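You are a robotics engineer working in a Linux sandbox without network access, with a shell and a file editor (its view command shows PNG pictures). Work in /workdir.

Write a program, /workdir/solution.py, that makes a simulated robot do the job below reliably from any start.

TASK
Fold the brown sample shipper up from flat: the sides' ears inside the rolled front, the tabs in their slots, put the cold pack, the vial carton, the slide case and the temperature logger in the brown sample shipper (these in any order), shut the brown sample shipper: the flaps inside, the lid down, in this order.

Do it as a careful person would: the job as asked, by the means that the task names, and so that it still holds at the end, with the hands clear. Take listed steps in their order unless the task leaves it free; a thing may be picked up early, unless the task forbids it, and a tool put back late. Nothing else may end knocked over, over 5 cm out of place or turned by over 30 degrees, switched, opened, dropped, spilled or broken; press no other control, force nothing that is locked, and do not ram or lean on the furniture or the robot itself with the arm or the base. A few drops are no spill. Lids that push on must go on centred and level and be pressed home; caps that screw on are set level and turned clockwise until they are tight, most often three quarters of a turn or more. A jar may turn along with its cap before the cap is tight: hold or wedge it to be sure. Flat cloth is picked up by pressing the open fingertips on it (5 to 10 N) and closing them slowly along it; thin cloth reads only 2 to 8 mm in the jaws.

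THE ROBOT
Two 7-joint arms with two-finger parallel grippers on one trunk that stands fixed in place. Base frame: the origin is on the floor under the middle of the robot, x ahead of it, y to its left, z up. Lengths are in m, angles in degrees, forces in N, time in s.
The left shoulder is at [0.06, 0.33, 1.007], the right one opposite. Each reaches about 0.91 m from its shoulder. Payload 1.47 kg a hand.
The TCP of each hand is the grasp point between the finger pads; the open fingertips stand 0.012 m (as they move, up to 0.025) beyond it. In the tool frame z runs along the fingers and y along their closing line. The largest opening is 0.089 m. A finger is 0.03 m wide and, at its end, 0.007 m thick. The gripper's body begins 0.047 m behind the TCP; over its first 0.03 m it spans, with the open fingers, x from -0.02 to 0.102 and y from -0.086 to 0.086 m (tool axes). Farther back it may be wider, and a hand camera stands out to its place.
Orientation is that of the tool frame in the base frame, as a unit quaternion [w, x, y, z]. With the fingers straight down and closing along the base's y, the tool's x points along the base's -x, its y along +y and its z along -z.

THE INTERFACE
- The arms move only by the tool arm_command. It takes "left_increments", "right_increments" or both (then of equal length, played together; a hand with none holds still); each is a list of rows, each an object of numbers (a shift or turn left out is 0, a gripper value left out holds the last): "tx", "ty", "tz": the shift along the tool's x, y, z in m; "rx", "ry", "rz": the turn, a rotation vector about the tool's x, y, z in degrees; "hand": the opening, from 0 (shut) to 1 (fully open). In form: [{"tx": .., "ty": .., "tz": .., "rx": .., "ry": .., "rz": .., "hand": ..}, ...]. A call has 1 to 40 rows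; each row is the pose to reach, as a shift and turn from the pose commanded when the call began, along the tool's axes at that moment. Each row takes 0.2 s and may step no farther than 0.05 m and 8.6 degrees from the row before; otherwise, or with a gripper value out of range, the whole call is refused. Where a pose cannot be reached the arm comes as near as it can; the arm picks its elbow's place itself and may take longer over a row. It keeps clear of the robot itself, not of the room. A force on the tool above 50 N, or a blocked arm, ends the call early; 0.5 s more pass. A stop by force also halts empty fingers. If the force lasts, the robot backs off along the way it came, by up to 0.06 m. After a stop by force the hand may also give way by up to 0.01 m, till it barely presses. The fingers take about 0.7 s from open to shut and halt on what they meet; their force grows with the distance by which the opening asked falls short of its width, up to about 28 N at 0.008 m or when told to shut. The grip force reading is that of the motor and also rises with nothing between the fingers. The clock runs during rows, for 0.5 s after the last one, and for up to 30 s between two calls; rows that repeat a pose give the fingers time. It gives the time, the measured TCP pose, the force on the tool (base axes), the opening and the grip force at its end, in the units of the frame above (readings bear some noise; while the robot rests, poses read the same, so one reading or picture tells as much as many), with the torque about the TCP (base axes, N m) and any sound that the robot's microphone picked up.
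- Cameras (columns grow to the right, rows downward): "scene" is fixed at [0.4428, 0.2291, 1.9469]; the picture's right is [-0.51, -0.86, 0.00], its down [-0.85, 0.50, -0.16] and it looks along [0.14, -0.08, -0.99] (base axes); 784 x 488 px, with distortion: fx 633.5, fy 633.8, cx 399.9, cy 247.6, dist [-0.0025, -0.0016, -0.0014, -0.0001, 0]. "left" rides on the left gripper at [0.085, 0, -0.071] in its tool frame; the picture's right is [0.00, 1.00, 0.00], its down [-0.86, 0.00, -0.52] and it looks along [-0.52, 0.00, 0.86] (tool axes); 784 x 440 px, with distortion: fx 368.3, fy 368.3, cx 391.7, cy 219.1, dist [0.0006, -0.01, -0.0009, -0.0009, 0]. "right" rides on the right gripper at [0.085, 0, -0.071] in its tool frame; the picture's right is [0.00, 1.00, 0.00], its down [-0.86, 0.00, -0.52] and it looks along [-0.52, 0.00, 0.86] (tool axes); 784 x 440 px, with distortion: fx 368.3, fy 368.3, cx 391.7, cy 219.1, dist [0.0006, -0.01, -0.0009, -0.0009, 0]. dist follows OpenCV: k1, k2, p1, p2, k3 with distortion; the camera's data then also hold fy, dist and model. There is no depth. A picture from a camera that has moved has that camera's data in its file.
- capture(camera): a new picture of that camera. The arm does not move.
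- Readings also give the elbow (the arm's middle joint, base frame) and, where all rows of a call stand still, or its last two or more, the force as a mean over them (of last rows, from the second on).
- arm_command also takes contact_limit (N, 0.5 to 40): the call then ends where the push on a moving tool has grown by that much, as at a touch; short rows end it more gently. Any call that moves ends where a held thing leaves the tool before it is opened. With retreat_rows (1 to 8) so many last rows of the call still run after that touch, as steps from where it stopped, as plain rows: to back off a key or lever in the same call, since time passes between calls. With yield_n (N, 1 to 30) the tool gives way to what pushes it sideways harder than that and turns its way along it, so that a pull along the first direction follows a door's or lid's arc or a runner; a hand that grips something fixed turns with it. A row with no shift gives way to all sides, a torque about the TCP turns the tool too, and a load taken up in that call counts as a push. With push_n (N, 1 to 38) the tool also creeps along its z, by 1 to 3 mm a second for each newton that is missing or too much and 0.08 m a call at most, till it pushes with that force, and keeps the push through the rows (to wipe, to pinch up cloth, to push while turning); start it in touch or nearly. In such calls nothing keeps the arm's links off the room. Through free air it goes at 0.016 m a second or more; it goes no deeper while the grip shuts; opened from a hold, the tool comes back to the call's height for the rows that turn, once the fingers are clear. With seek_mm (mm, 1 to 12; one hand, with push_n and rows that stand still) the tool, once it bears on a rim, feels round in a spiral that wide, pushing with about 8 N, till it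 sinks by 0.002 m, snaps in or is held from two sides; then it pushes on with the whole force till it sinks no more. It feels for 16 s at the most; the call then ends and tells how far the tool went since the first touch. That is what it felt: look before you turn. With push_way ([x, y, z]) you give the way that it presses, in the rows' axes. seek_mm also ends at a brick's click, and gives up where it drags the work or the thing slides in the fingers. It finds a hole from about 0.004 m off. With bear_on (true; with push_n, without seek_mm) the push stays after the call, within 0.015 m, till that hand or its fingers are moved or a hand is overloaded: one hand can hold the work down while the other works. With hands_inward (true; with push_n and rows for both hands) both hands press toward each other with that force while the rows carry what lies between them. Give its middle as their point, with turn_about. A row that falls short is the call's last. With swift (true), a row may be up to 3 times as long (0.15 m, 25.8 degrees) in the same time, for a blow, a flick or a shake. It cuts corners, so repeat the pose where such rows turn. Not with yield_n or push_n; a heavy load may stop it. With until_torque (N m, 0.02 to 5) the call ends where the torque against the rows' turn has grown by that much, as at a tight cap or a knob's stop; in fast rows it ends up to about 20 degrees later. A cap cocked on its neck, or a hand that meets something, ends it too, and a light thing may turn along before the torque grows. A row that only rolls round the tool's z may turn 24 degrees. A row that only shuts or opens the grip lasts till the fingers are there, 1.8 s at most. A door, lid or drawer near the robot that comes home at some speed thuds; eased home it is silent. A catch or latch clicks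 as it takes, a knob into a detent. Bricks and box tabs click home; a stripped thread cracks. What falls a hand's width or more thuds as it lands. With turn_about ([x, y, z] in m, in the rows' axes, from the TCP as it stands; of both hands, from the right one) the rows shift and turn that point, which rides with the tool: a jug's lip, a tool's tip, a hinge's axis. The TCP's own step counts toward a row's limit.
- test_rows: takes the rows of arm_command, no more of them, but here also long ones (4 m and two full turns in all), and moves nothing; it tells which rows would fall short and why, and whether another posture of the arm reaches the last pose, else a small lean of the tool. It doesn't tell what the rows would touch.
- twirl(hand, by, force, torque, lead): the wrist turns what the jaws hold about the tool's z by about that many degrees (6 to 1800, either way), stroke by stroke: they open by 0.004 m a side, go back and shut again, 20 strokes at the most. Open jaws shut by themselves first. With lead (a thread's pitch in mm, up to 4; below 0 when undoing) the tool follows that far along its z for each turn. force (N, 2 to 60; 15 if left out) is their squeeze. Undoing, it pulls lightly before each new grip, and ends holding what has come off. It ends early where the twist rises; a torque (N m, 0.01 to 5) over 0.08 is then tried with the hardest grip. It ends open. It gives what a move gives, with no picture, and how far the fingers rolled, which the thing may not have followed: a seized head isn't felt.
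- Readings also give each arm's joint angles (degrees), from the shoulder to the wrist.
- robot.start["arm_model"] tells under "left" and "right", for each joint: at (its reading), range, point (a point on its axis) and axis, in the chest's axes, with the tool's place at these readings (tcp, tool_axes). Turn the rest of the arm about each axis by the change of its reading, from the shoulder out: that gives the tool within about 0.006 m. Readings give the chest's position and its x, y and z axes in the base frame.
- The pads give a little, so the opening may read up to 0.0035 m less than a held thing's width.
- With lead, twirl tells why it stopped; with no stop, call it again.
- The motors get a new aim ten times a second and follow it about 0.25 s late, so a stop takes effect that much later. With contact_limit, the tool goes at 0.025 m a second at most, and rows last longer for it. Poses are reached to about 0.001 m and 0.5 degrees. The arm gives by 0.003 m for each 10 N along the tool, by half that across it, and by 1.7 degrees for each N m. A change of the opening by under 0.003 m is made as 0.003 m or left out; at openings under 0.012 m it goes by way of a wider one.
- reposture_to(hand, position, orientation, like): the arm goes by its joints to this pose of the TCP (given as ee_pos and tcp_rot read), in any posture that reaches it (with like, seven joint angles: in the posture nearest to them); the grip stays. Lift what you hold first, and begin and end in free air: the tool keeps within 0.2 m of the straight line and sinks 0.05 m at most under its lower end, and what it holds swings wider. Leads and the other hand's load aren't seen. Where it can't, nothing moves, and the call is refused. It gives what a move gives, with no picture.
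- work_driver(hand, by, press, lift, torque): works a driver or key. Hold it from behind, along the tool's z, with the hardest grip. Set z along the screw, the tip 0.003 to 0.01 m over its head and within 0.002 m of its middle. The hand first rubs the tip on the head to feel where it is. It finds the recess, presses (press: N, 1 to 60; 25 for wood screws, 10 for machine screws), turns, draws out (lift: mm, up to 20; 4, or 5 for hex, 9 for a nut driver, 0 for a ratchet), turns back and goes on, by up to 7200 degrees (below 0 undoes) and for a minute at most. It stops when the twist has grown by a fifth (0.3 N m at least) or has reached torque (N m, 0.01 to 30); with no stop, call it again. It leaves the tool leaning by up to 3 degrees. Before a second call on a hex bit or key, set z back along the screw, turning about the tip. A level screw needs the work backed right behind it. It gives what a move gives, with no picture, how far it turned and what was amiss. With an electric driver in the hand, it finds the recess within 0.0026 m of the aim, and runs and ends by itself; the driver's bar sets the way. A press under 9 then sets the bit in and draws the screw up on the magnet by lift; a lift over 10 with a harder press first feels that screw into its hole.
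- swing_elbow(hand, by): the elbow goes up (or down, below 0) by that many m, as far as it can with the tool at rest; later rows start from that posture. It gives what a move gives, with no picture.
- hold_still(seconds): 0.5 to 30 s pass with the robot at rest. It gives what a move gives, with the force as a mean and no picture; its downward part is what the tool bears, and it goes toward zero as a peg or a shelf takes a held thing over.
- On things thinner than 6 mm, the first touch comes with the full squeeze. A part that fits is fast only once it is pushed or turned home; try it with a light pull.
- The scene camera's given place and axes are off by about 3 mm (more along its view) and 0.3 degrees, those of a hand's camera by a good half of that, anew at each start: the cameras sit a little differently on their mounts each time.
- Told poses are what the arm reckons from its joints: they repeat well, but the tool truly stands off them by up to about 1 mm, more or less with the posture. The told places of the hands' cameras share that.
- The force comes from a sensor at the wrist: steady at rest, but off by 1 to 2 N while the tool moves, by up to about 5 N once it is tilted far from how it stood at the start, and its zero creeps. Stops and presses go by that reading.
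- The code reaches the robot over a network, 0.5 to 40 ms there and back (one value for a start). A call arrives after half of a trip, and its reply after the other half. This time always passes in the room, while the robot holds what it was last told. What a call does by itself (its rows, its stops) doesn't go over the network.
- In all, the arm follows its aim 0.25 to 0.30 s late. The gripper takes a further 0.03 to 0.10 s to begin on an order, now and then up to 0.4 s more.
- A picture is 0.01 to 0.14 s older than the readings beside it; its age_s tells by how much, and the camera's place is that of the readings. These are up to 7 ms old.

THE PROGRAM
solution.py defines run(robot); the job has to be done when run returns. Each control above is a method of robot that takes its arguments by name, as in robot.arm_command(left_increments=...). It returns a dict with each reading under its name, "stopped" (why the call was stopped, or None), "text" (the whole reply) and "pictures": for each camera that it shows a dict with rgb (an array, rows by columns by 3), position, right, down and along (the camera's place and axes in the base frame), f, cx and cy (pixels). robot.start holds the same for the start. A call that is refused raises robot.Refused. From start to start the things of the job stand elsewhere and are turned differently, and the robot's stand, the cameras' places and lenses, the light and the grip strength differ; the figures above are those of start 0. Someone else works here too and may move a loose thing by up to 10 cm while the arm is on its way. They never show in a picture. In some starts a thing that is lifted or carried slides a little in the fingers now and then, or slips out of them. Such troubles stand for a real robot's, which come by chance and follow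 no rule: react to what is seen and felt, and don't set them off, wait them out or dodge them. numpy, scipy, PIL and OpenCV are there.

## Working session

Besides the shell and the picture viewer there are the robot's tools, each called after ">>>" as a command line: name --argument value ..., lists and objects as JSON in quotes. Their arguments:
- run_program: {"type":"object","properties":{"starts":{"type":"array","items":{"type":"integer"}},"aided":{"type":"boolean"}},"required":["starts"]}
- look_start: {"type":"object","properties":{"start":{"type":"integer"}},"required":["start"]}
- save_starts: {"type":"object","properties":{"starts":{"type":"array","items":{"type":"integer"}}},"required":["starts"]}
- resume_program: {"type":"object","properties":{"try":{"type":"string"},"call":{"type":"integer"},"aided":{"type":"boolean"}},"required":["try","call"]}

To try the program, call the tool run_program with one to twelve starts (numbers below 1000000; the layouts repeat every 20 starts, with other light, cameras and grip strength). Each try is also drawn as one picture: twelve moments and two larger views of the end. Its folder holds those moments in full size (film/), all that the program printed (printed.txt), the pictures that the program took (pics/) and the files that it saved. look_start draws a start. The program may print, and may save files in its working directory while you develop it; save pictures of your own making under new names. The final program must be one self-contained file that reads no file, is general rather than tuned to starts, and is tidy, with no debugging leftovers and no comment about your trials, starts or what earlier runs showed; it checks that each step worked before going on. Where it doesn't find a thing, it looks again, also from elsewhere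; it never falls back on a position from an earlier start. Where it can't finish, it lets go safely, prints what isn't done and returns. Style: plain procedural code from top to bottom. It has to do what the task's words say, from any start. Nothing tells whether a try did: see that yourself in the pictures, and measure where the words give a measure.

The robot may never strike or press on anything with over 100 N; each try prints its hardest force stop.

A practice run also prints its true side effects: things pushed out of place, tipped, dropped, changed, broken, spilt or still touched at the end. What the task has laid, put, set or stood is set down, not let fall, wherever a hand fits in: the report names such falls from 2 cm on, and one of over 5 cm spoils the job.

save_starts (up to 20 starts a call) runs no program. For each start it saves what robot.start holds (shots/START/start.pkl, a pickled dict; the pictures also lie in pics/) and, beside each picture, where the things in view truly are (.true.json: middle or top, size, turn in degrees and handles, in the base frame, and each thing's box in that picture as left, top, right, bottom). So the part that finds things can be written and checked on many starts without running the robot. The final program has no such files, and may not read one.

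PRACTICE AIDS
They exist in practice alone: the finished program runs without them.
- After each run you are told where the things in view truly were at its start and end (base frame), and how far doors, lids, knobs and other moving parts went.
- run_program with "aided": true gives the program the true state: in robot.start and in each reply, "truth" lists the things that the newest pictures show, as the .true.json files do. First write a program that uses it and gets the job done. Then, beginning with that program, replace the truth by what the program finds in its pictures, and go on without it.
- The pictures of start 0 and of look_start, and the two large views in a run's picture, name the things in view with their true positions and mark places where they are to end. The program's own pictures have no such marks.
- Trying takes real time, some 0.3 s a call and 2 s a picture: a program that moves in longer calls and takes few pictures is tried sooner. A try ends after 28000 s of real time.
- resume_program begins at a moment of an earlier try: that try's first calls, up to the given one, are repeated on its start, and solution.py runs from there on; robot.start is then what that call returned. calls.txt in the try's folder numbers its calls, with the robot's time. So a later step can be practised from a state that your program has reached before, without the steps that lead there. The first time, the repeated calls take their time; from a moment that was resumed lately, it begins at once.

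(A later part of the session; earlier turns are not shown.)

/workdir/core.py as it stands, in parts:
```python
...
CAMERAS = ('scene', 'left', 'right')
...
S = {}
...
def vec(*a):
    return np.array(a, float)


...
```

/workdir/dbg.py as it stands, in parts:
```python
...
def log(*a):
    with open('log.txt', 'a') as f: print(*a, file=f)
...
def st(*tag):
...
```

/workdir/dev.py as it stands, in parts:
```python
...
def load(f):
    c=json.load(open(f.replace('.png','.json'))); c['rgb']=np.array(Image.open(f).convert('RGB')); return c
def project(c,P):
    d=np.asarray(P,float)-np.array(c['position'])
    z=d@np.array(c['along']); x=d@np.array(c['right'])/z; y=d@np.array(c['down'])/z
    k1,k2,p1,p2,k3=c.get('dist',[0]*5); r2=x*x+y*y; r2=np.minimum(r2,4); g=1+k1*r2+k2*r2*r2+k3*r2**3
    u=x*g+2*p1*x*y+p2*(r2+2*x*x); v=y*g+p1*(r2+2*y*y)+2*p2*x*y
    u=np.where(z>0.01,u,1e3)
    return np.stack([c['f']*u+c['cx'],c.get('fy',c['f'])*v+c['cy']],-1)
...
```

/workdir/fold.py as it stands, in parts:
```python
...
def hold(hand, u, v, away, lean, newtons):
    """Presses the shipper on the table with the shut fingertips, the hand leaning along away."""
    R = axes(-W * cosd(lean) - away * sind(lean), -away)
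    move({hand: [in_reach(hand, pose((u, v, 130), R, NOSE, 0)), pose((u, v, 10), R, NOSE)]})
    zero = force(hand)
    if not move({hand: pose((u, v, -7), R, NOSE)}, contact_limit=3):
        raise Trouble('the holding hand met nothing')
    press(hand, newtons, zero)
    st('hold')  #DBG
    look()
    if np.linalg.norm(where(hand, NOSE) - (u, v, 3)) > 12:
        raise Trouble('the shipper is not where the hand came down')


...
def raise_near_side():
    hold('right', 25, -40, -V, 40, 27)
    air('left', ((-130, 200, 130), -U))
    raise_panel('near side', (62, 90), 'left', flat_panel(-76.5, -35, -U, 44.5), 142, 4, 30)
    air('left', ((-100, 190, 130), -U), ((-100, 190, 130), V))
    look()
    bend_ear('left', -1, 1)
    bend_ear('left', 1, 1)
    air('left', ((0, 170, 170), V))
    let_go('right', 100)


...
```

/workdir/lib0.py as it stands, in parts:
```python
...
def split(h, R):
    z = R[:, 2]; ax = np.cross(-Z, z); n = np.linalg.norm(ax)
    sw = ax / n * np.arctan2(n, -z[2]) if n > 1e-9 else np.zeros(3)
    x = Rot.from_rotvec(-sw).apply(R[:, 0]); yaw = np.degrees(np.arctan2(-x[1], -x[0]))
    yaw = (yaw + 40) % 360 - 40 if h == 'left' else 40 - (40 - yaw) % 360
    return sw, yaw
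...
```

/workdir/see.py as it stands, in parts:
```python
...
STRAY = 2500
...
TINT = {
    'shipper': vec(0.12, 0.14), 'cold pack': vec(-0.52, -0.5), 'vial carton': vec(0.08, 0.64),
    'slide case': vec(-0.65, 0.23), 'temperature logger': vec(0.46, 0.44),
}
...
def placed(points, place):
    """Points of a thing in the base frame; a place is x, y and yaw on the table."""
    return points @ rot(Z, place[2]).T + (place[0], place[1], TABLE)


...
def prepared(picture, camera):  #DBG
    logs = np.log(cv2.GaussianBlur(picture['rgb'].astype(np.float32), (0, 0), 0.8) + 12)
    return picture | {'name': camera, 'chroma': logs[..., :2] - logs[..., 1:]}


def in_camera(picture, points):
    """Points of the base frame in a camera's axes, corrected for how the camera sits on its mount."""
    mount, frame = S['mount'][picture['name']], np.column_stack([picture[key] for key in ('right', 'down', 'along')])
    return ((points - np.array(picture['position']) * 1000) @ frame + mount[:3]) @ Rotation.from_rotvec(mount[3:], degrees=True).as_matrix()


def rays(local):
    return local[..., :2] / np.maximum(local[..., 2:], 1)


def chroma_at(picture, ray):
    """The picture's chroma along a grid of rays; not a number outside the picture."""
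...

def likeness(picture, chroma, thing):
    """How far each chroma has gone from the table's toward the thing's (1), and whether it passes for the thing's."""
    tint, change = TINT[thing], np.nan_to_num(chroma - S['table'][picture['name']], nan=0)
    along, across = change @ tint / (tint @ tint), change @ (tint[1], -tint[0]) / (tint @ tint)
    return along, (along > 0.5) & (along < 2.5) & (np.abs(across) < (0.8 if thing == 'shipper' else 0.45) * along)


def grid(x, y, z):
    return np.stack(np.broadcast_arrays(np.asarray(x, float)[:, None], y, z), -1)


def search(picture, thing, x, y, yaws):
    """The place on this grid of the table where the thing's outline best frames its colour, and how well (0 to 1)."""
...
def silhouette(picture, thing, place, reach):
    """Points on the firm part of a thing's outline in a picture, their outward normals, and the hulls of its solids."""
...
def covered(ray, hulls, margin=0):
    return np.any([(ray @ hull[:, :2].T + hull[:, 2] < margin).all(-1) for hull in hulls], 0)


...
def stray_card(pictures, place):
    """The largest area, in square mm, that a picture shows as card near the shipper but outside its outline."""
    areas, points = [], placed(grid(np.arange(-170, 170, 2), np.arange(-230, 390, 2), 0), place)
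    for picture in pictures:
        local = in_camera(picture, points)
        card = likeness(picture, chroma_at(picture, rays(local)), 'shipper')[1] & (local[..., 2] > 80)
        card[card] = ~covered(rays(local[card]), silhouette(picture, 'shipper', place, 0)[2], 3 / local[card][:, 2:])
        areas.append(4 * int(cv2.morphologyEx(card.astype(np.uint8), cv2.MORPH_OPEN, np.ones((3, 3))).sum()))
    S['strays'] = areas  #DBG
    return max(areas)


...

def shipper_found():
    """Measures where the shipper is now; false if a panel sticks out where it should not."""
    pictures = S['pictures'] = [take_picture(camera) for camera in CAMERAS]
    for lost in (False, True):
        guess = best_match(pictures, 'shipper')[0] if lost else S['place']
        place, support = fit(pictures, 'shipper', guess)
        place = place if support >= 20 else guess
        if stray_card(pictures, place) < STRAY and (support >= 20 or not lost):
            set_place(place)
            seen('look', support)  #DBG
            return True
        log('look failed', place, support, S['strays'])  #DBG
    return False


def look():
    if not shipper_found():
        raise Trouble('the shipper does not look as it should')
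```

View /workdir/runs/060_start216/film.png

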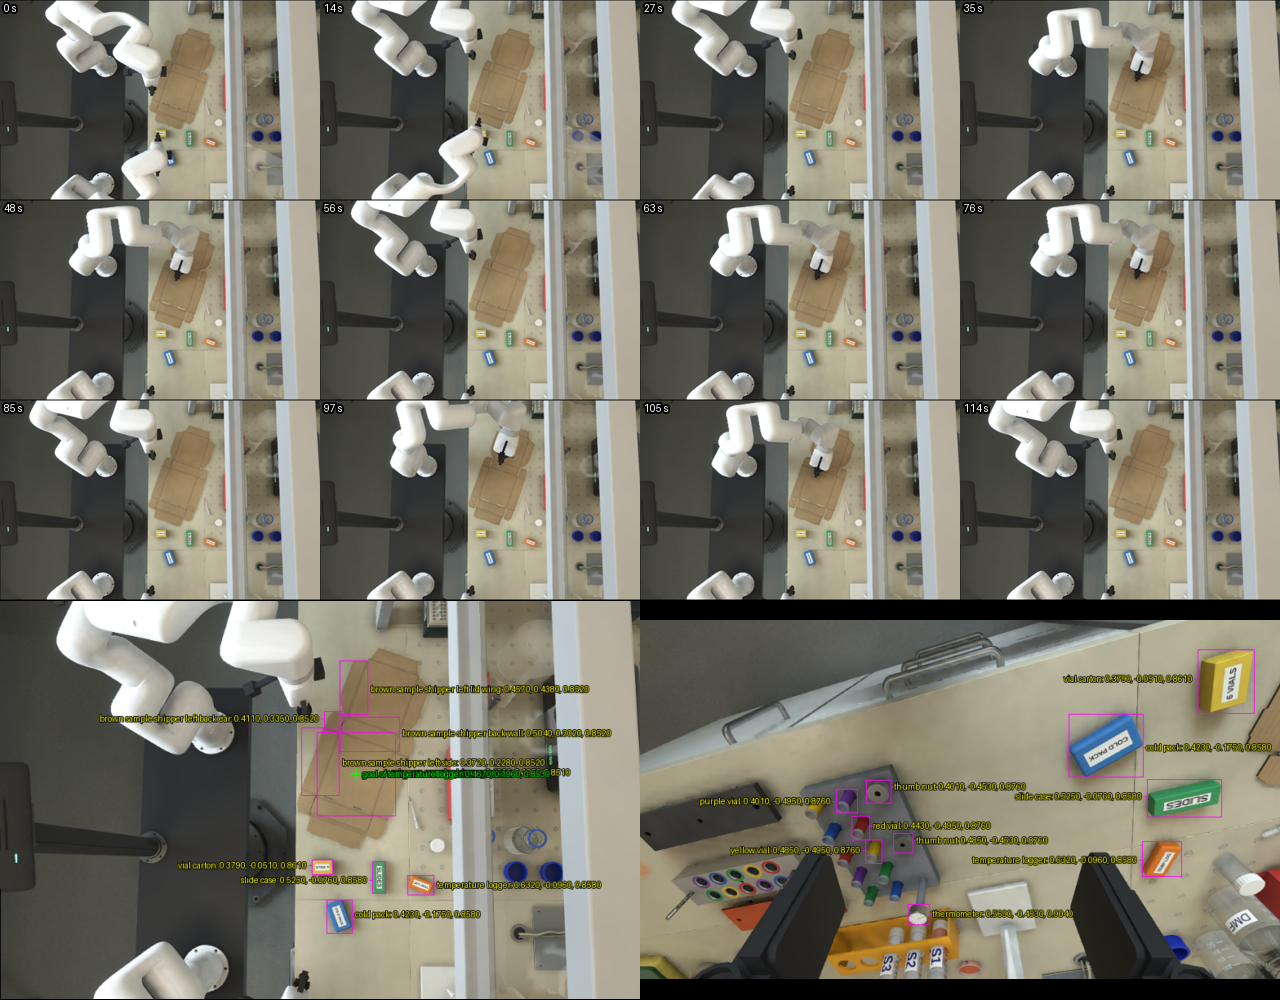

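```bash
cd /workdir && cat dev.py | head -50; cat runs/060_start216/pics/028_scene.json | head -c 900; for f in runs/0[56]*_start*/log.txt; do python3 - "$f" <<'E'
import re, sys
t = open(sys.argv[1]).read()
m = [list(map(int, x.split(','))) for x in re.findall(r'stray \[([\d, ]+)\]', t)]
if m and max(max(x) for x in m) > 1000: print(sys.argv[1][5:-8], sorted((x for x in m), key=max)[-3:])
E
done
```

```text
import numpy as np, cv2, json, pickle
from PIL import Image
def load(f):
    c=json.load(open(f.replace('.png','.json'))); c['rgb']=np.array(Image.open(f).convert('RGB')); return c
def project(c,P):
    d=np.asarray(P,float)-np.array(c['position'])
    z=d@np.array(c['along']); x=d@np.array(c['right'])/z; y=d@np.array(c['down'])/z
    k1,k2,p1,p2,k3=c.get('dist',[0]*5); r2=x*x+y*y; r2=np.minimum(r2,4); g=1+k1*r2+k2*r2*r2+k3*r2**3
    u=x*g+2*p1*x*y+p2*(r2+2*x*x); v=y*g+p1*(r2+2*y*y)+2*p2*x*y
    u=np.where(z>0.01,u,1e3)
    return np.stack([c['f']*u+c['cx'],c.get('fy',c['f'])*v+c['cy']],-1)
def ortho(c,o,yaw,z,ur,vr,res):
    # rows: u (box x) downward; columns: v (box y) to the right
    u=np.arange(ur[0],ur[1],res); v=np.arange(vr[0],vr[1],res)
    U,V=np.meshgrid(u,v,indexing='ij'); a=np.radians(yaw)
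    P=np.stack([o[0]+U*np.cos(a)-V*np.sin(a),o[1]+U*np.sin(a)+V*np.cos(a),np.full(U.shape,z)],-1)
    px=project(c,P).astype(np.float32)
    return cv2.remap(c['rgb'],px[...,0],px[...,1],cv2.INTER_CUBIC)
def grid(im,ur,vr,res,stepm=0.02):
    im=im.copy()
    for u in np.arange(np.ceil(ur[0]/stepm)*stepm,ur[1],stepm):
        r=int(round((u-ur[0])/res)); im[r:r+1,::4]=(0,0,255); cv2.putText(im,'%d'%round(u*1000),(2,r-2),0,0.4,(255,255,0))
    for v in np.arange(np.ceil(vr[0]/stepm)*stepm,vr[1],stepm):
        r=int(round((v-vr[0])/res)); im[::4,r:r+1]=(0,0,255); cv2.putText(im,'%d'%round(v*1000),(r+2,12),0,0.4,(255,255,0))
    return im
def truth(i):
    T={}
    for c in ['scene','left','right']:
        for t in json.load(open(f'shots/{i}/pics/000_{c}.true.json'))['things']: T[t['name']]=t
    return T
def start(i): return pickle.load(open(f'shots/{i}/start.pkl','rb'))
{"position": [0.3913, -0.0388, 2.2529], "right": [1.0, 0.0097, 0.0], "down": [0.0097, -0.9939, -0.1099], "along": [-0.0011, 0.1099, -0.9939], "f": 659.1, "cx": 399.9, "cy": 247.6, "fy": 659.3, "dist": [-0.0025, -0.0016, -0.0014, -0.0001, 0], "model": "radial", "age_s": 0.031}056_start69 [[0, 0, 68], [80, 0, 48], [2060, 36, 36]]
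057_start104 [[600, 0, 24, 0, 0, 0], [636, 0, 96], [1856, 396, 180]]
057_start105 [[1552, 0, 428], [1556, 0, 364], [1596, 0, 440]]
058_start100 [[0, 0, 108], [1008, 24, 32], [1140, 288, 0]]
058_start104 [[592, 0, 24], [600, 0, 24, 0, 0, 0], [1820, 284, 244]]
058_start105 [[1464, 0, 380], [1532, 128, 440], [1628, 0, 480]]
060_start217 [[992, 0, 0], [1072, 0, 0], [1072, 0, 0]]
```

```bash
cd /workdir && cat > sv.py <<'E'
# usage: sv.py RUN_startK step picnumber camera x y yaw  -> v/stray.png
import sys, pickle, dev
exec(''.join(open(f).read() for f in ['core.py', 'see.py', 'fold.py', 'load.py', 'lid.py']))
run, step, n, cam = sys.argv[1:5]; place = vec(*map(float, sys.argv[5:8]))
S.update(pickle.loads(eval(open('runs/%s/state%s.txt' % (run, step)).read())))
picture = prepared(dev.load('runs/%s/pics/%03d_%s.png' % (run, int(n), cam)), cam)
points = placed(grid(np.arange(-170, 170, 2), np.arange(-230, 390, 2), 0), place)
local = in_camera(picture, points); ch = chroma_at(picture, rays(local))
along, card = likeness(picture, ch, 'shipper'); inside = covered(rays(local), silhouette(picture, 'shipper', place, 0)[2], 3 / local[..., 2:]) if 0 else None
raw = card.copy()
card[card] = ~covered(rays(local[card]), silhouette(picture, 'shipper', place, 0)[2], 3 / local[card][:, 2:])
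card = cv2.morphologyEx(card.astype(np.uint8), cv2.MORPH_OPEN, np.ones((3, 3)))
px = dev.project(picture, points / 1000).astype(np.float32); im = cv2.remap(picture['rgb'], px[..., 0], px[..., 1], cv2.INTER_LINEAR)
ov = im.copy(); ov[card > 0] = (255, 0, 255)
al = cv2.applyColorMap(np.clip(along * 100 + 50, 0, 255).astype(np.uint8), cv2.COLORMAP_JET)[..., ::-1]
out = cv2.resize(np.vstack([im, ov, al]), None, fx=2, fy=2, interpolation=cv2.INTER_NEAREST)
cv2.imwrite('v/stray.png', out[..., ::-1]); print(4 * card.sum(), 'along of stray', np.percentile(along[card > 0], [10, 50, 90]), 'of card', np.percentile(along[raw & (card == 0)], [10, 50, 90]), S['table'])
E
python3 sv.py 060_start216 1 28 scene 472.1 171.5 -18.8
```

```text
3476 along of stray [0.51368696 0.54469881 1.49254866] of card [0.82536549 0.97270491 1.20674663] {'scene': array([-0.00406692,  0.15324403]), 'left': array([0.04972491, 0.15629287]), 'right': array([-0.02027484,  0.11655067])}
```

View /workdir/v/stray.png

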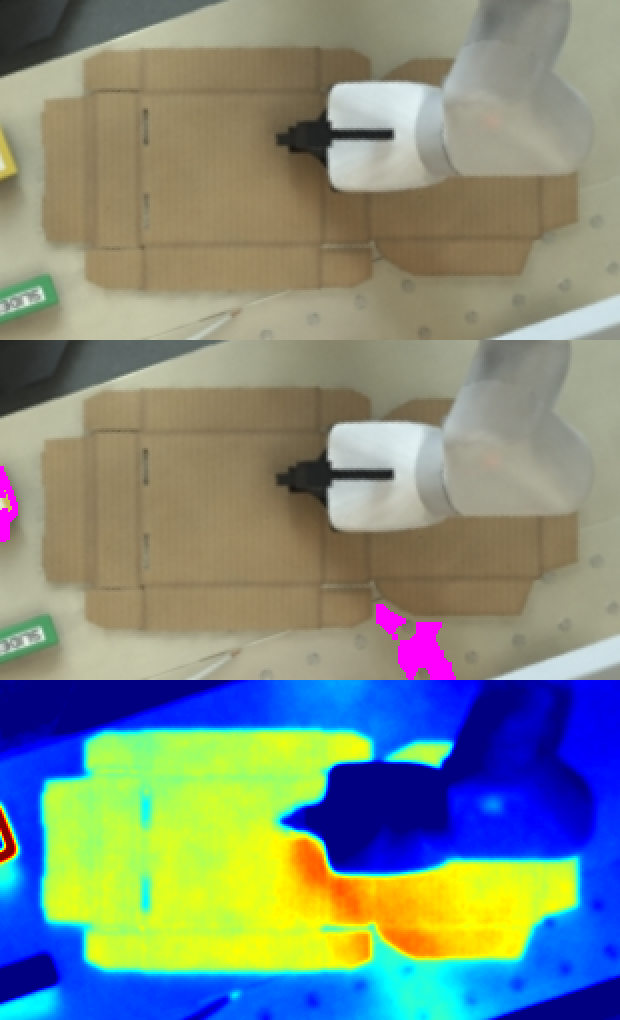

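```bash
cd /workdir && cat > sv2.py <<'E'
import sys, pickle, dev, glob, re, os
from multiprocessing import Pool
exec(''.join(open(f).read() for f in ['core.py', 'see.py', 'fold.py', 'load.py', 'lid.py']))
RULES = [(0.5, 0.8, 2.5), (0.7, 0.8, 2.5), (0.7, 0.5, 2.5), (0.7, 0.4, 2.0), (0.8, 0.4, 2.0), (0.6, 0.4, 2.0)]
def areas(pictures, place):
    out = []
    points = placed(grid(np.arange(-170, 170, 2), np.arange(-230, 390, 2), 0), place)
    for picture in pictures:
        local = in_camera(picture, points); tint = TINT['shipper']
        ch = np.nan_to_num(chroma_at(picture, rays(local)) - S['table'][picture['name']], nan=0)
        along, across = ch @ tint / (tint @ tint), ch @ (tint[1], -tint[0]) / (tint @ tint)
        free = (along > 0.5) & (local[..., 2] > 80)
        free[free] = ~covered(rays(local[free]), silhouette(picture, 'shipper', place, 0)[2], 3 / local[free][:, 2:])
        out.append([4 * int(cv2.morphologyEx((free & (along > a) & (np.abs(across) < b * along) & (along < c)).astype(np.uint8), cv2.MORPH_OPEN, np.ones((3, 3))).sum()) for a, b, c in RULES])
    return np.max(out, 0)
def one(run):
    text = open(run + '/log.txt').read(); res = []
    marks = {int(a): int(b) for a, b in re.findall(r'===== (\d+) .* call (\d+)', text)}
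    files = sorted(glob.glob(run + '/pics/*_scene.png'), key=lambda f: int(os.path.basename(f).split('_')[0]))
    num = [int(os.path.basename(f).split('_')[0]) for f in files]
    def triple(n):
        fs = ['%s/pics/%03d_%s.png' % (run, n + i, c) for i, c in enumerate(CAMERAS)]
        return [prepared(dev.load(f), c) for f, c in zip(fs, CAMERAS)] if all(map(os.path.exists, fs)) else None
    states = {k: pickle.loads(eval(open('%s/state%d.txt' % (run, k)).read())) for k in marks if k}
    return run, marks, num
if __name__ == '__main__':
    print(one('runs/060_start217'))
E
python3 sv2.py; ls runs/060_start217/pics/*.png | sed 's/.*\///' | head -24 | tr '\n' ' '; sed -n 1,30p runs/060_start217/calls.txt | tr '\n' ';'; nproc
```

```text
('runs/060_start217', {0: 0, 1: 17, 2: 61, 3: 118, 4: 194, 5: 197, 6: 249, 7: 325, 8: 336, 9: 379, 10: 421, 11: 462, 12: 465}, [0, 3, 18, 26, 71, 81, 116, 138, 148, 222, 225, 281, 301, 320, 339, 358, 361, 373, 383, 417, 424, 460, 469, 502, 505, 556, 560])
000_left.png 000_right.png 000_scene.png 003_scene.png 004_left.png 005_right.png 008_left.png 009_right.png 014_right.png 018_scene.png 019_left.png 020_right.png 026_scene.png 027_left.png 028_right.png 071_scene.png 072_left.png 073_right.png 081_scene.png 082_left.png 083_right.png 116_scene.png 117_left.png 118_right.png 1 2.1 s reposture_to;2 3.5 s reposture_to;3 3.5 s capture;4 3.5 s capture;5 3.6 s capture;6 10.4 s arm_command;7 10.4 s capture;8 10.5 s capture;9 11.2 s arm_command;10 15.4 s arm_command;11 20.8 s arm_command;12 20.8 s capture;13 22.3 s arm_command;14 27.7 s arm_command;15 27.7 s capture;16 27.7 s capture;17 27.7 s capture;18 31.1 s arm_command;19 32.3 s arm_command;20 33.5 s arm_command;21 34.5 s arm_command;22 34.5 s capture;23 34.5 s capture;24 34.5 s capture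;25 37.1 s arm_command;26 38.9 s arm_command;27 40.0 s arm_command;28 41.0 s arm_command;29 41.7 s arm_command;30 43.3 s arm_command;2
```

```bash
cd /workdir && python3 - <<'E'
s = open('sv2.py').read()
s = s[:s.index("    return run, marks, num")] + '''    names = dict((int(a), b) for a, b in re.findall(r'===== (\\d+) (.*) [\\d.]+ call', text))
    lines = [l for l in text.splitlines() if re.match(r'   (found|look) |=====|TROUBLE|look failed|   survey', l)]
    k, step, first = 0, 0, False
    for i, l in enumerate(lines):
        if l.startswith('====='): step, first = int(l.split()[1]), True; continue
        if not re.match(r'   (found|look) ', l): break
        k += 1
        if l.startswith('   found'): continue
        place = vec(*map(float, re.search(r'\\[(.*?)\\]', l).group(1).split()))
        last = i + 1 < len(lines) and lines[i + 1].startswith('=====')
        pics = triple(num[k]) if k < len(num) else None
        if pics is None: continue
        if last:
            S.update(states[step + 1]); res.append(('rest', run, names[step], areas(pics, place)))
            if step + 2 in states and states[step + 2]['folds'] != states[step + 1]['folds']:
                S['folds'] = states[step + 2]['folds']; res.append(('miss', run, names[step + 1], areas(pics, place)))
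        elif first and step and 'put' not in names[step]:
            S.update(states[step]); res.append(('hold', run, names[step], areas(pics, place)))
        first = False
    return res
def safe(run):
    try: return one(run)
    except Exception as e: print(run, repr(e)); return []
if __name__ == '__main__':
    runs = [r for r in sorted(glob.glob('runs/0[56]*_start*')) if r[5:8] >= '050' and os.path.exists(r + '/state1.txt')]
    with Pool(4) as p: res = sum(p.map(safe, runs), [])
    pickle.dump(res, open('stray.pkl', 'wb'))
    print(RULES, len(runs))
    for kind in ('rest', 'hold'):
        A = np.array([r[3] for r in res if r[0] == kind]); print(kind, len(A)); print(np.percentile(A, [50, 90, 99, 100], axis=0).round())
        for r in sorted((r for r in res if r[0] == kind), key=lambda r: -r[3][3])[:4]: print('   ', r[1:])
    for name in sorted({r[2] for r in res if r[0] == 'miss'}):
        A = np.array([r[3] for r in res if r[0] == 'miss' and r[2] == name]); print('miss', name, len(A)); print(np.percentile(A, [0, 50], axis=0).round())
'''
open('sv2.py', 'w').write(s)
E
time python3 sv2.py
```

```text
[(0.5, 0.8, 2.5), (0.7, 0.8, 2.5), (0.7, 0.5, 2.5), (0.7, 0.4, 2.0), (0.8, 0.4, 2.0), (0.6, 0.4, 2.0)] 34
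rest 277
[[  56.   24.    0.    0.    0.    0.]
 [ 614.  431.    0.    0.    0.    0.]
 [1446. 1304.  391.  176.  176.  176.]
 [1620. 1488.  476.  240.  240.  240.]]
    ('runs/052_start22', 'put in item 1', array([416, 368, 368, 240, 240, 240]))
    ('runs/052_start22', 'raise the far side', array([500, 368, 364, 208, 192, 208]))
    ('runs/052_start22', 'bend the front ears in and crease the front', array([544, 476, 476, 176, 176, 176]))
    ('runs/052_start22', 'roll the front and seat its tabs', array([456, 380, 380, 176, 176, 176]))
hold 150
[[   0.    0.    0.    0.    0.    0.]
 [ 489.  360.    0.    0.    0.    0.]
 [1135.  948.  154.    0.    0.    0.]
 [1192. 1068.  360.    0.    0.    0.]]
    ('runs/052_start22', 'raise the far side', array([432, 360, 360,   0,   0,   0]))
    ('runs/052_start22', 'raise the near side and bend the back ears in', array([0, 0, 0, 0, 0, 0]))
    ('runs/052_start22', 'bend the front ears in and crease the front', array([0, 0, 0, 0, 0, 0]))
    ('runs/052_start22', 'crease the near wing', array([0, 0, 0, 0, 0, 0]))
miss bend the front ears in and crease the front 31
[[2488. 2012. 2012. 2012. 1568. 2296.]
 [7748. 7644. 7640. 7636. 7516. 7704.]]
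miss crease the far wing 13
[[0. 0. 0. 0. 0. 0.]
 [0. 0. 0. 0. 0. 0.]]
miss crease the flap 12
[[3424. 3368. 3368. 3368. 3212. 3412.]
 [3910. 3800. 3800. 3800. 3580. 3876.]]
miss crease the near wing 13
[[ 0.  0.  0.  0.  0.  0.]
 [36.  0.  0.  0.  0.  0.]]
miss raise the far side 33
[[ 168.  112.  112.  112.   36.  124.]
 [3316. 2820. 2672. 2672. 2548. 3068.]]
miss raise the near side and bend the back ears in 33
[[ 6460.  5816.  5816.  5816.  5024.  6304.]
 [11192. 10752. 10752. 10752.  9600. 11048.]]
miss roll the front and seat its tabs 30
[[7424. 5636. 5408. 5408. 4640. 6780.]
 [8348. 7264. 7152. 7120. 6246. 7668.]]
real	0m45.280s
user	1m24.639s
sys	0m1.800s
```

```bash
cd /workdir && sed -n '/===== 3/,/===== 6/p' runs/060_start220/log.txt | grep -v "^search\|unwound" | cut -c1-150 | head -110
```

```text
===== 3 bend the front ears in and crease the front 182.3 call 120
205.1 hold L(-3 -1 27) R(-0 0 0) 
   look [584.3 275.4  -1.3] err [-0.7  0.4 -0.3] n 84 [183, 0, 53] stray [0, 0, 0] call 129
211.2 ear L(-3 -1 28) R(-0 -0 0) RS=74 RFe=163
216.7 ear rest L(-3 -1 28) R(-0 0 0) RFe=93
224.5 ear L(-2 -1 27) R(0 -0 1) LFe=165
230.0 ear rest L(-2 -1 28) R(-0 0 0) LFe=94
236.3 push 40.2 -2.0 43.7 -0.9 -0.6 L(-2 2 27) R(-1 -5 5) 
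237.4 push 35.2 -1.1 43.7 -0.8 -0.6 L(-2 5 26) R(-4 -12 6) 
238.4 push 32.0 0.2 43.0 -0.7 -0.6 L(-2 10 26) R(-6 -16 6)  | (1 -0) 1.3 
239.2 push 30.7 1.4 43.0 -0.8 -0.6 L(-1 12 25) R(-5 -16 5)  | (1 -0) 1.3 
240.2 lift 0.9 L(-2 12 25) R(-3 -14 0)  | (1 -0) 1.3 
241.2 lift 7.2 L(-1 12 25) R(-3 -16 2) WT=5 IW=5 | (2 -0) 1.3 
242.1 lift 14.6 L(-1 12 25) R(-2 -15 3) WT=10 IW=10 | (2 -0) 1.3 
243.1 lift 22.0 L(-1 12 25) R(-3 -16 5) WT=14 IW=15 | (2 1) 1.3 
244.1 lift 32.1 L(-0 12 25) R(-2 -13 9) WT=12 IW=35 | (2 1) 1.3 
250.2 free L(-2 4 27) R(-0 0 0) WT=0 IW=15 | (2 1) 1.3 
251.8 preload 3 L(-2 4 27) R(1 -1 -0)  | (2 1) 1.3 
252.6 preload 4.5 L(-2 4 27) R(-1 -4 1)  | (2 1) 1.3 
253.3 preload 6 L(-1 4 27) R(-2 -7 1)  | (2 1) 1.3 
254.7 45 [0.2191, -0.1963, 1.2199] L(-2 4 27) R(-0 -5 1) FW=4 WT=9 IW=31 | (2 1) 1.3 
257.3 max [-23.   24.1] L(-2 4 27) R(-0 -3 1) WT=12 IW=125 | (2 1) 1.3 
260.4 rest L(-2 4 27) R(0 1 -0) FW=1 WT=1 IW=67 | (2 1) 1.3 
269.0 push 51.3 -4.0 53.5 -0.9 -0.6 L(-1 7 26) R(0 -5 7) WT=3 IW=85 | (2 -0) 1.3 
270.2 push 46.3 -2.0 51.7 -1.0 -0.6 L(-1 11 25) R(-2 -9 6) IW=88 | (2 -0) 1.3 
271.1 push 41.6 -0.3 51.7 -1.0 -0.6 L(-2 12 25) R(-4 -15 7)  | (2 -0) 1.3 
272.1 push 39.9 1.5 51.1 -0.9 -0.6 L(-1 12 24) R(-6 -18 7)  | (2 -0) 1.3 
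272.9 push 39.7 3.2 51.0 -0.9 -0.6 L(-1 12 25) R(-4 -16 4)  | (2 -0) 1.3 
273.9 lift 1.2 L(-2 12 25) R(-2 -16 1) FW=3 | (2 -0) 1.3 
274.9 lift 10.1 L(-1 12 25) R(-4 -16 1) FW=13 | (2 1) 1.3 
275.8 lift 19.7 L(-1 12 25) R(-3 -14 4) FW=24 IW=83 | (2 1) 1.3 
276.8 lift 30.5 L(-1 12 25) R(-2 -12 6) FW=39 IW=72 | (2 1) 1.3 
281.7 free L(-1 3 27) R(-0 0 0) FW=18 WT=1 IW=67 | (2 -0) 1.3 
284.7 preload 3 L(-1 3 27) R(-1 -5 2) FW=20 IW=74 | (2 -0) 1.3 
285.5 preload 4.5 L(-1 3 26) R(-2 -6 2)  | (2 -0) 1.3 
286.2 preload 6 L(-1 3 26) R(-3 -9 3) FW=22 | (2 -0) 1.3 
287.6 45 [0.2299, -0.1668, 1.1901] L(-1 3 27) R(1 -3 -1) FW=52 IW=67 | (2 -0) 1.3 
290.2 max [ 7.9 43.8] L(-1 3 27) R(-1 -2 0) FW=86 | (2 -0) 1.3 
295.1 rest L(-1 3 27) R(-0 0 1) FW=46 | (2 -0) 1.3 
   look [586.4 276.3  -0.2] err [ 0.4  1.3 -0.2] n 83 [166, 174, 0] stray [0, 0, 0] call 198
===== 4 bring the front within reach 309.0 call 198
323.2 hold L(-2 -0 8) R(0 0 0) 
   look [586.4 276.4  -0.3] err [ 0.4  1.4 -0.3] n 49 [126, 0, 0] stray [0, 0, 0] call 204
326.6 drawn 50 L(1 2 7) R(0 0 0) FW=44 | (13 10) -0.7 
   look [563.1 251.2  -1.1] err [ 0.1  1.2 -0.1] n 91 [168, 190, 0] stray [0, 0, 108] call 212
===== 5 roll the front and seat its tabs 332.5 call 212
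340.9 sq 50 88.8 L(-1 0 2) R(0 0 0) 
341.9 sq 47 81.8 L(0 0 4) R(0 0 0) LS=78 RS=77
347.5 sq 44 75.2 L(0 0 4) R(0 0 0) LS=82 RS=82
348.8 sq 41 69.3 L(-0 1 4) R(0 0 0) LS=87 RS=86
349.6 sq 38 62.4 L(-0 1 4) R(0 0 0) LS=91 RS=91
350.9 sq 31 68.3 L(-0 0 9) R(0 0 0) 
357.7 roll 35 6 70 39.9 0.0 L(-0 0 7) R(-0 -2 2) FW=46 IW=70
358.9 roll 50 6 72 39.9 0.1 L(-0 0 7) R(1 -1 0) FW=59
360.1 roll 65 8 74 39.9 0.1 L(-0 0 7) R(0 -1 0) FW=71
361.2 roll 78 10 76 39.9 0.0 L(-0 0 7) R(1 -1 1) FW=82 IW=72
362.4 roll 88 12 78 40.300000000000004 0.1 L(-0 0 7) R(1 -1 2) WT=4 IW=85
364.2 roll 90 15 80 42.9 7.9 L(0 1 6) R(0 -3 0) LBe=104 RBe=103 FW=63 WT=2 IW=108 | (1 11) 0.1 1
365.1 roll 90 30 82 41.6 8.1 L(-0 -0 6) R(1 -2 3) LBe=106 RBe=105 FW=65 IW=113 | (1 13) 0.1 
366.7 roll 90 42 86 41.6 16.7 L(0 0 6) R(-1 -2 6) IW=118 | (1 13) 0.1 
367.9 roll 90 52 92 42.9 27.3 L(0 0 5) R(-2 -3 10) WT=4 | (2 13) 1.1 
369.0 roll 90 60 98 43.6 27.9 L(1 0 5) R(-5 -5 18) RBe=107 FW=68 | (2 13) 1.1 
TROUBLE the inner wall jams [('left_ee_pos', [0.5652, 0.3371, 0.9038]), ('left_joint angles', [8.2, 10.5, -9.4, 115.2, 2.1, 54.0, 86.6]), ('right_ee_p
369.0 end L(1 0 5) R(-5 -5 18) LS=92 RS=92 LFe=94 RFe=92 LBe=107 RBe=107 FW=68 WT=4 IW=117 BW=0 LID=0? LW=0? RW=0? FL=0? | (2 13) 1.1 
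   look [565.2 265.5  -0.5] err [ 0.2  1.5 -0.5] n 86 [168, 175, 0] stray [0, 0, 24] call 241
398.5 sq 50 88.8 L(-0 0 0) R(1 -0 0) LS=81 RS=79 LBe=92 RBe=93 FW=46? WT=1? IW=67?
399.6 sq 47 81.8 L(-1 0 2) R(0 -0 0) RS=82
405.2 sq 44 75.2 L(-1 0 3) R(0 0 0) LS=86 RS=86
406.5 sq 41 66.69999999999999 L(-1 0 3) R(0 0 0) LS=92 RS=92
407.3 sq 38 62.7 L(0 1 5) R(0 -0 0) LS=90
408.6 sq 31 67.7 L(-0 1 9) R(0 0 0) LS=92
415.4 roll 35 6 70 39.6 0.1 L(-0 1 7) R(1 -1 1) 
416.6 roll 50 6 72 39.6 0.0 L(-0 0 7) R(0 -1 1) FW=59
417.8 roll 65 8 74 39.6 0.1 L(-0 0 7) R(0 -1 1) FW=70 IW=69
418.9 roll 78 10 76 39.6 0.0 L(-0 0 7) R(1 -1 1) FW=79 IW=74
420.1 roll 88 12 78 39.6 0.0 L(-0 0 7) R(1 -1 1) WT=4 IW=86
421.3 roll 90 15 80 40.300000000000004 1.7 L(-0 0 7) R(1 -2 2) FW=89
422.8 roll 90 30 82 38.3 0.5 L(-0 1 6) R(-0 -1 2) LBe=96 RBe=96 FW=86 WT=6 IW=102 | (-0 3) 0.5 
423.8 roll 90 42 86 32.0 0.9 L(-0 1 6) R(0 -1 3) FW=89 IW=114 | (-0 3) 0.5 
425.0 roll 90 52 92 28.400000000000002 1.2 L(-0 1 6) R(0 0 4) FW=87 WT=8 IW=125 | (-0 3) 0.5 
426.2 roll 90 60 98 24.1 3.5 L(-0 0 6) R(-1 1 8) FW=91 IW=133 | (-0 3) 0.5 
428.4 g 16.8 20.8 L(-0 0 6) R(0 1 9) LFe=91 WT=25 IW=136 | (-0 3) 0.5 
lean 10 0 16
448.0 pressed [-66.4 -84.4  49.4] L(2 0 24) R(1 -1 0) LS=88 RS=88 RFe=90 LBe=92 RBe=93 WT=69 IW=108 | (-1 4) 0.5 
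449.0 shut [-66.4 -84.1  49.2] 9.6 L(2 1 24) R(-1 -3 0) IW=110 | (-1 4) 0.5 
   EXTRA 450.4 {'heard': 'click, click'}
450.4 light [-66.4 -83.5  48.3] 12.5 2 L(1 3 23) R(0 0 0) WT=81 IW=98 | (-1 4) 1.5 
456.6 home [-66.7 -83.2  46.2] L(1 1 39) R(0 0 0) LS=90 RS=90 WT=94 IW=87 | (-1 4) 1.5 
466.9 up L(0 1 -0) R(0 -0 -0) FW=89 WT=92 | (-2 4) 0.5 
   look [563.6 270.3   0.1] err [0.6 1.3 0.1] n 179 [335, 311, 0] stray [0, 0, 0] call 293
===== 6 put the items in 478.2 call 293
```

```bash
cd /workdir && python3 - <<'E'
def sub(f, a, b, n=1):
    s = open(f).read(); assert s.count(a) >= 1, (f, a); open(f, 'w').write(s.replace(a, b) if n == 0 else s.replace(a, b, n))
sub('see.py', '''def likeness(picture, chroma, thing):
    """How far each chroma has gone from the table's toward the thing's (1), and whether it passes for the thing's."""''',
'''def likeness(picture, chroma, thing, strict=False):
    """How far each chroma has gone from the table's toward the thing's (1), and whether it passes for the thing's."""
    least, most, wide = (0.7, 2, 0.4) if strict else (0.5, 2.5, 0.8 if thing == 'shipper' else 0.45)''')
sub('see.py', "return along, (along > 0.5) & (along < 2.5) & (np.abs(across) < (0.8 if thing == 'shipper' else 0.45) * along)", "return along, (along > least) & (along < most) & (np.abs(across) < wide * along)")
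sub('see.py', "card = likeness(picture, chroma_at(picture, rays(local)), 'shipper')[1] & (local[..., 2] > 80)", "card = likeness(picture, chroma_at(picture, rays(local)), 'shipper', strict=True)[1] & (local[..., 2] > 80)")
sub('see.py', '''def shipper_found():
    """Measures where the shipper is now; false if a panel sticks out where it should not."""''', '''def shipper_found(shaded=False):
    """Measures where the shipper is now; false if a panel sticks out where it should not.

    The table in an arm's shade can pass for card, so there a well supported outline is enough."""''')
sub('see.py', "        if stray_card(pictures, place) < STRAY and (support >= 20 or not lost):", "        if (stray_card(pictures, place) < STRAY and (support >= 20 or not lost)) or (shaded and support >= 60):")
sub('see.py', '''def look():
    if not shipper_found():''', '''def look(shaded=False):
    if not shipper_found(shaded):''')
sub('fold.py', """    st('hold')  #DBG
    look()""", """    st('hold')  #DBG
    look(shaded=True)""")
sub('fold.py', """((-100, 190, 130), V))
    look()""", """((-100, 190, 130), V))
    look(shaded=True)""")
E
for f in runs/05[3-8]_start*/log.txt runs/060*/log.txt; do python3 - $f <<'E'
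import re, sys
t = open(sys.argv[1]).read().splitlines()
i = [k for k, l in enumerate(t) if ' roll 35 ' in l]
if i:
    k = i[0]; seg = t[k:k + 11]
    sh = [re.search(r'\| \((\S+) (\S+)\)', l) for l in seg]
    fw = [int(x) for l in seg[5:] for x in re.findall(r'FW=(\d+)', l)]
    mx = [l for l in t[:k] if ' max ' in l and 'IW=' in l]
    err = [l for l in t[:k] if l.startswith('   look')][-1]
    print(sys.argv[1][5:-8], 'v', [m.group(2) if m else '.' for m in sh][4:], 'FWmin', min(fw or [90]), re.search(r'L\(.*?\)', t[k - 1]).group(0), re.findall(r'(?:WT|IW)=\d+', mx[0]) if mx else '', re.search(r'err (\[.*?\])', err).group(1), 'gf', [l.split()[6] for l in seg[5:10]])
E
done | sed "s/'//g; s/,//g"
```

```text
053_start68 v [. . . . . . .] FWmin 88 L(1 0 5) [IW=129] [-0.   1.3 -0. ] gf [1.4 0.4 0.8 hand): 1.9]
053_start69 v [. . . . . . .] FWmin 90 L(-0 -0 9) [IW=134] [1.7 1.6 0.7] gf [1.4 0.8 1.4 2.2 4.0]
053_start71 v [. . . . . . .] FWmin 84 L(-1 0 7) [WT=14 IW=126] [-1.  -1.   0.6] gf [1.8 0.5 hand): 1.7 1.3]
053_start75 v [. . . . . . .] FWmin 88 L(-1 -1 7) [IW=126] [-1.5  0.2  0.3] gf [0.5 0.7 0.2 hand): 0.8]
053_start76 v [. . . . . . .] FWmin 87 L(0 0 8) [WT=12 IW=125] [-1.1 -0.8  0.2] gf [0.2 0.6 hand): 1.6 0.9]
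053_start77 v [. . . . . . .] FWmin 89 L(-0 -0 8) [WT=11 IW=130] [ 1.3  0.4 -0. ] gf [0.9 0.8 0.8 0.6 4.1]
053_start78 v [. . . . . . .] FWmin 86 L(0 -0 9) [WT=11 IW=131] [-0.1  0.6  0.2] gf [1.1 1.0 hand): 1.3 2.3]
053_start79 v [. . . . . . .] FWmin 86 L(-0 0 8) [WT=11 IW=128] [ 0.  -0.  -0.5] gf [0.2 0.0 1.3 hand): 1.0]
057_start100 v [. . . . . . .] FWmin 88 L(-0 0 6) [WT=12 IW=123] [-1.9  1.1  0.2] gf [0.5 0.1 0.9 1.5 5.2]
057_start101 v [. . . . . . .] FWmin 88 L(-0 -0 9) [WT=12 IW=125] [0.1 1.7 0. ] gf [0.5 0.1 0.3 hand): 2.7]
057_start103 v [. . . . . . .] FWmin 90 L(0 0 8) [IW=127] [-0.   1.2  0.3] gf [1.9 0.2 0.3 0.6 3.9]
057_start104 v [-4 -4 -3 -3 -3 -3 -3] FWmin 90 L(-0 0 7) [WT=11 IW=120] [-1.1  4.1 -0.1] gf [1.0 1.1 2.3 4.2 4.2]
057_start105 v [. . . . . . .] FWmin 91 L(-1 -0 7) [WT=12 IW=126] [0.2 1.6 0.5] gf [1.2 0.2 0.3 1.5 2.7]
057_start113 v [. . . . . . .] FWmin 82 L(0 -0 8) [IW=129] [ 0.3  0.9 -0.6] gf [0.6 0.5 0.1 8.1 hand):]
058_start100 v [. . . . . . .] FWmin 84 L(1 0 4) [WT=12 IW=124] [-2.3  0.2  0.3] gf [1.5 0.9 hand): 1.0 hand):]
058_start103 v [. . . . . . .] FWmin 90 L(0 0 8) [IW=125] [0.6 1.8 0.2] gf [0.7 0.6 1.1 1.2 2.4]
058_start104 v [. . . . . . .] FWmin 87 L(1 0 7) [WT=12 IW=125] [0.9 1.2 0.6] gf [0.7 0.9 0.7 0.8 3.3]
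058_start105 v [. . . . . . .] FWmin 90 L(-1 0 7) [IW=125] [0.1 1.9 0.3] gf [0.9 2.2 hand): 0.9 1.0]
058_start106 v [. . . . . . .] FWmin 86 L(0 0 8) [IW=133] [-0.3  0.3  0.3] gf [0.1 0.5 0.1 1.2 2.3]
058_start120 v [. . . . . . 2] FWmin 84 L(-1 0 7) [WT=12 IW=124] [-2.3  0.5  0.3] gf [0.2 hand): 1.3 0.4 hand):]
060_start211 v [. . . . . . .] FWmin 87 L(-0 0 7) [WT=12 IW=125] [-0.1  0.9  0.3] gf [0.1 0.6 1.2 2.4 5.1]
060_start217 v [. . . . . . .] FWmin 87 L(-0 -0 8) [WT=12 IW=127] [-1.   0.6  0.2] gf [0.1 0.0 0.1 0.7 hand):]
060_start220 v [. 11 13 13 13 13 .] FWmin 63 L(-0 0 9) [WT=12 IW=125] [ 0.1  1.2 -0.1] gf [7.9 8.1 16.7 27.3 27.9]
060_start29 v [. . . . . . .] FWmin 87 L(-0 -0 7) [IW=125] [ 0.1  1.  -0.1] gf [0.8 0.5 0.5 hand): 1.9]
060_start71 v [. . . . . . .] FWmin 87 L(-1 0 8) [WT=14 IW=122] [-1.1 -0.8  0.5] gf [0.7 1.3 0.5 hand): 1.3]
```

>>> save_starts --starts '[300,301,302,303,304,305,306,307,308,309,310,311,312,313,314,315,316,317,318,319]'

```text
shots/300: start.pkl, pics/000_scene.true.json, pics/000_right.true.json, pics/000_left.true.json
shots/301: start.pkl, pics/000_scene.true.json, pics/000_right.true.json, pics/000_left.true.json
shots/302: start.pkl, pics/000_scene.true.json, pics/000_right.true.json, pics/000_left.true.json
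shots/303: start.pkl, pics/000_scene.true.json, pics/000_right.true.json, pics/000_left.true.json
shots/304: start.pkl, pics/000_scene.true.json, pics/000_right.true.json, pics/000_left.true.json
shots/305: start.pkl, pics/000_scene.true.json, pics/000_right.true.json, pics/000_left.true.json
shots/306: start.pkl, pics/000_scene.true.json, pics/000_right.true.json, pics/000_left.true.json
shots/307: start.pkl, pics/000_scene.true.json, pics/000_right.true.json, pics/000_left.true.json
shots/308: start.pkl, pics/000_scene.true.json, pics/000_right.true.json, pics/000_left.true.json
shots/309: start.pkl, pics/000_scene.true.json, pics/000_right.true.json, pics/000_left.true.json
shots/310: start.pkl, pics/000_scene.true.json, pics/000_right.true.json, pics/000_left.true.json
shots/311: start.pkl, pics/000_scene.true.json, pics/000_right.true.json, pics/000_left.true.json
shots/312: start.pkl, pics/000_scene.true.json, pics/000_right.true.json, pics/000_left.true.json
shots/313: start.pkl, pics/000_scene.true.json, pics/000_right.true.json, pics/000_left.true.json
shots/314: start.pkl, pics/000_scene.true.json, pics/000_right.true.json, pics/000_left.true.json
shots/315: start.pkl, pics/000_scene.true.json, pics/000_right.true.json, pics/000_left.true.json
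shots/316: start.pkl, pics/000_scene.true.json, pics/000_right.true.json, pics/000_left.true.json
shots/317: start.pkl, pics/000_scene.true.json, pics/000_right.true.json, pics/000_left.true.json
shots/318: start.pkl, pics/000_scene.true.json, pics/000_right.true.json, pics/000_left.true.json
shots/319: start.pkl, pics/000_scene.true.json, pics/000_right.true.json, pics/000_left.true.json
```

```bash
cd /workdir && ls shots | tr '\n' ' '; nproc; ls shots/300 shots/300/pics; python3 -c "
import json; t=json.load(open('shots/300/pics/000_scene.true.json')); print([x for x in t['things'] if x['name'] in ('cold pack','brown sample shipper')])"
```

```text
0 1 10 107 11 12 129 13 14 15 150 16 17 172 18 19 194 2 20 21 3 300 301 302 303 304 305 306 307 308 309 310 311 312 313 314 315 316 317 318 319 4 40 41 5 6 60 63 7 8 85 9 2
shots/300:
pics
start.pkl

shots/300/pics:
000_left.json
000_left.png
000_left.true.json
000_right.json
000_right.png
000_right.true.json
000_scene.json
000_scene.png
000_scene.true.json
[{'name': 'brown sample shipper', 'centre': [0.583, 0.273, 0.851], 'size': [0.153, 0.183, 0.003], 'yaw': 0.0, 'tilt': 0, 'foot_top_z': [0.85, 0.853], 'box': [334, 154, 446, 272]}, {'name': 'cold pack', 'centre': [0.534, -0.124, 0.858], 'size': [0.075, 0.045, 0.017], 'yaw': -85.0, 'tilt': 0, 'foot_top_z': [0.85, 0.867], 'box': [426, 402, 467, 453]}]
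```

>>> save_starts --starts '[320,321,322,323,324,325,326,327,328,329,330,331,332,333,334,335,336,337,338,339]'

```text
shots/320: start.pkl, pics/000_scene.true.json, pics/000_right.true.json, pics/000_left.true.json
shots/321: start.pkl, pics/000_scene.true.json, pics/000_right.true.json, pics/000_left.true.json
shots/322: start.pkl, pics/000_scene.true.json, pics/000_right.true.json, pics/000_left.true.json
shots/323: start.pkl, pics/000_scene.true.json, pics/000_right.true.json, pics/000_left.true.json
shots/324: start.pkl, pics/000_scene.true.json, pics/000_right.true.json, pics/000_left.true.json
shots/325: start.pkl, pics/000_scene.true.json, pics/000_right.true.json, pics/000_left.true.json
shots/326: start.pkl, pics/000_scene.true.json, pics/000_right.true.json, pics/000_left.true.json
shots/327: start.pkl, pics/000_scene.true.json, pics/000_right.true.json, pics/000_left.true.json
shots/328: start.pkl, pics/000_scene.true.json, pics/000_right.true.json, pics/000_left.true.json
shots/329: start.pkl, pics/000_scene.true.json, pics/000_right.true.json, pics/000_left.true.json
shots/330: start.pkl, pics/000_scene.true.json, pics/000_right.true.json, pics/000_left.true.json
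shots/331: start.pkl, pics/000_scene.true.json, pics/000_right.true.json, pics/000_left.true.json
shots/332: start.pkl, pics/000_scene.true.json, pics/000_right.true.json, pics/000_left.true.json
shots/333: start.pkl, pics/000_scene.true.json, pics/000_right.true.json, pics/000_left.true.json
shots/334: start.pkl, pics/000_scene.true.json, pics/000_right.true.json, pics/000_left.true.json
shots/335: start.pkl, pics/000_scene.true.json, pics/000_right.true.json, pics/000_left.true.json
shots/336: start.pkl, pics/000_scene.true.json, pics/000_right.true.json, pics/000_left.true.json
shots/337: start.pkl, pics/000_scene.true.json, pics/000_right.true.json, pics/000_left.true.json
shots/338: start.pkl, pics/000_scene.true.json, pics/000_right.true.json, pics/000_left.true.json
shots/339: start.pkl, pics/000_scene.true.json, pics/000_right.true.json, pics/000_left.true.json
```

>>> save_starts --starts '[340,341,342,343,344,345,346,347,348,349,350,351,352,353,354,355,356,357,358,359]'

```text
shots/340: start.pkl, pics/000_scene.true.json, pics/000_right.true.json, pics/000_left.true.json
shots/341: start.pkl, pics/000_scene.true.json, pics/000_right.true.json, pics/000_left.true.json
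shots/342: start.pkl, pics/000_scene.true.json, pics/000_right.true.json, pics/000_left.true.json
shots/343: start.pkl, pics/000_scene.true.json, pics/000_right.true.json, pics/000_left.true.json
shots/344: start.pkl, pics/000_scene.true.json, pics/000_right.true.json, pics/000_left.true.json
shots/345: start.pkl, pics/000_scene.true.json, pics/000_right.true.json, pics/000_left.true.json
shots/346: start.pkl, pics/000_scene.true.json, pics/000_right.true.json, pics/000_left.true.json
shots/347: start.pkl, pics/000_scene.true.json, pics/000_right.true.json, pics/000_left.true.json
shots/348: start.pkl, pics/000_scene.true.json, pics/000_right.true.json, pics/000_left.true.json
shots/349: start.pkl, pics/000_scene.true.json, pics/000_right.true.json, pics/000_left.true.json
shots/350: start.pkl, pics/000_scene.true.json, pics/000_right.true.json, pics/000_left.true.json
shots/351: start.pkl, pics/000_scene.true.json, pics/000_right.true.json, pics/000_left.true.json
shots/352: start.pkl, pics/000_scene.true.json, pics/000_right.true.json, pics/000_left.true.json
shots/353: start.pkl, pics/000_scene.true.json, pics/000_right.true.json, pics/000_left.true.json
shots/354: start.pkl, pics/000_scene.true.json, pics/000_right.true.json, pics/000_left.true.json
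shots/355: start.pkl, pics/000_scene.true.json, pics/000_right.true.json, pics/000_left.true.json
shots/356: start.pkl, pics/000_scene.true.json, pics/000_right.true.json, pics/000_left.true.json
shots/357: start.pkl, pics/000_scene.true.json, pics/000_right.true.json, pics/000_left.true.json
shots/358: start.pkl, pics/000_scene.true.json, pics/000_right.true.json, pics/000_left.true.json
shots/359: start.pkl, pics/000_scene.true.json, pics/000_right.true.json, pics/000_left.true.json
```

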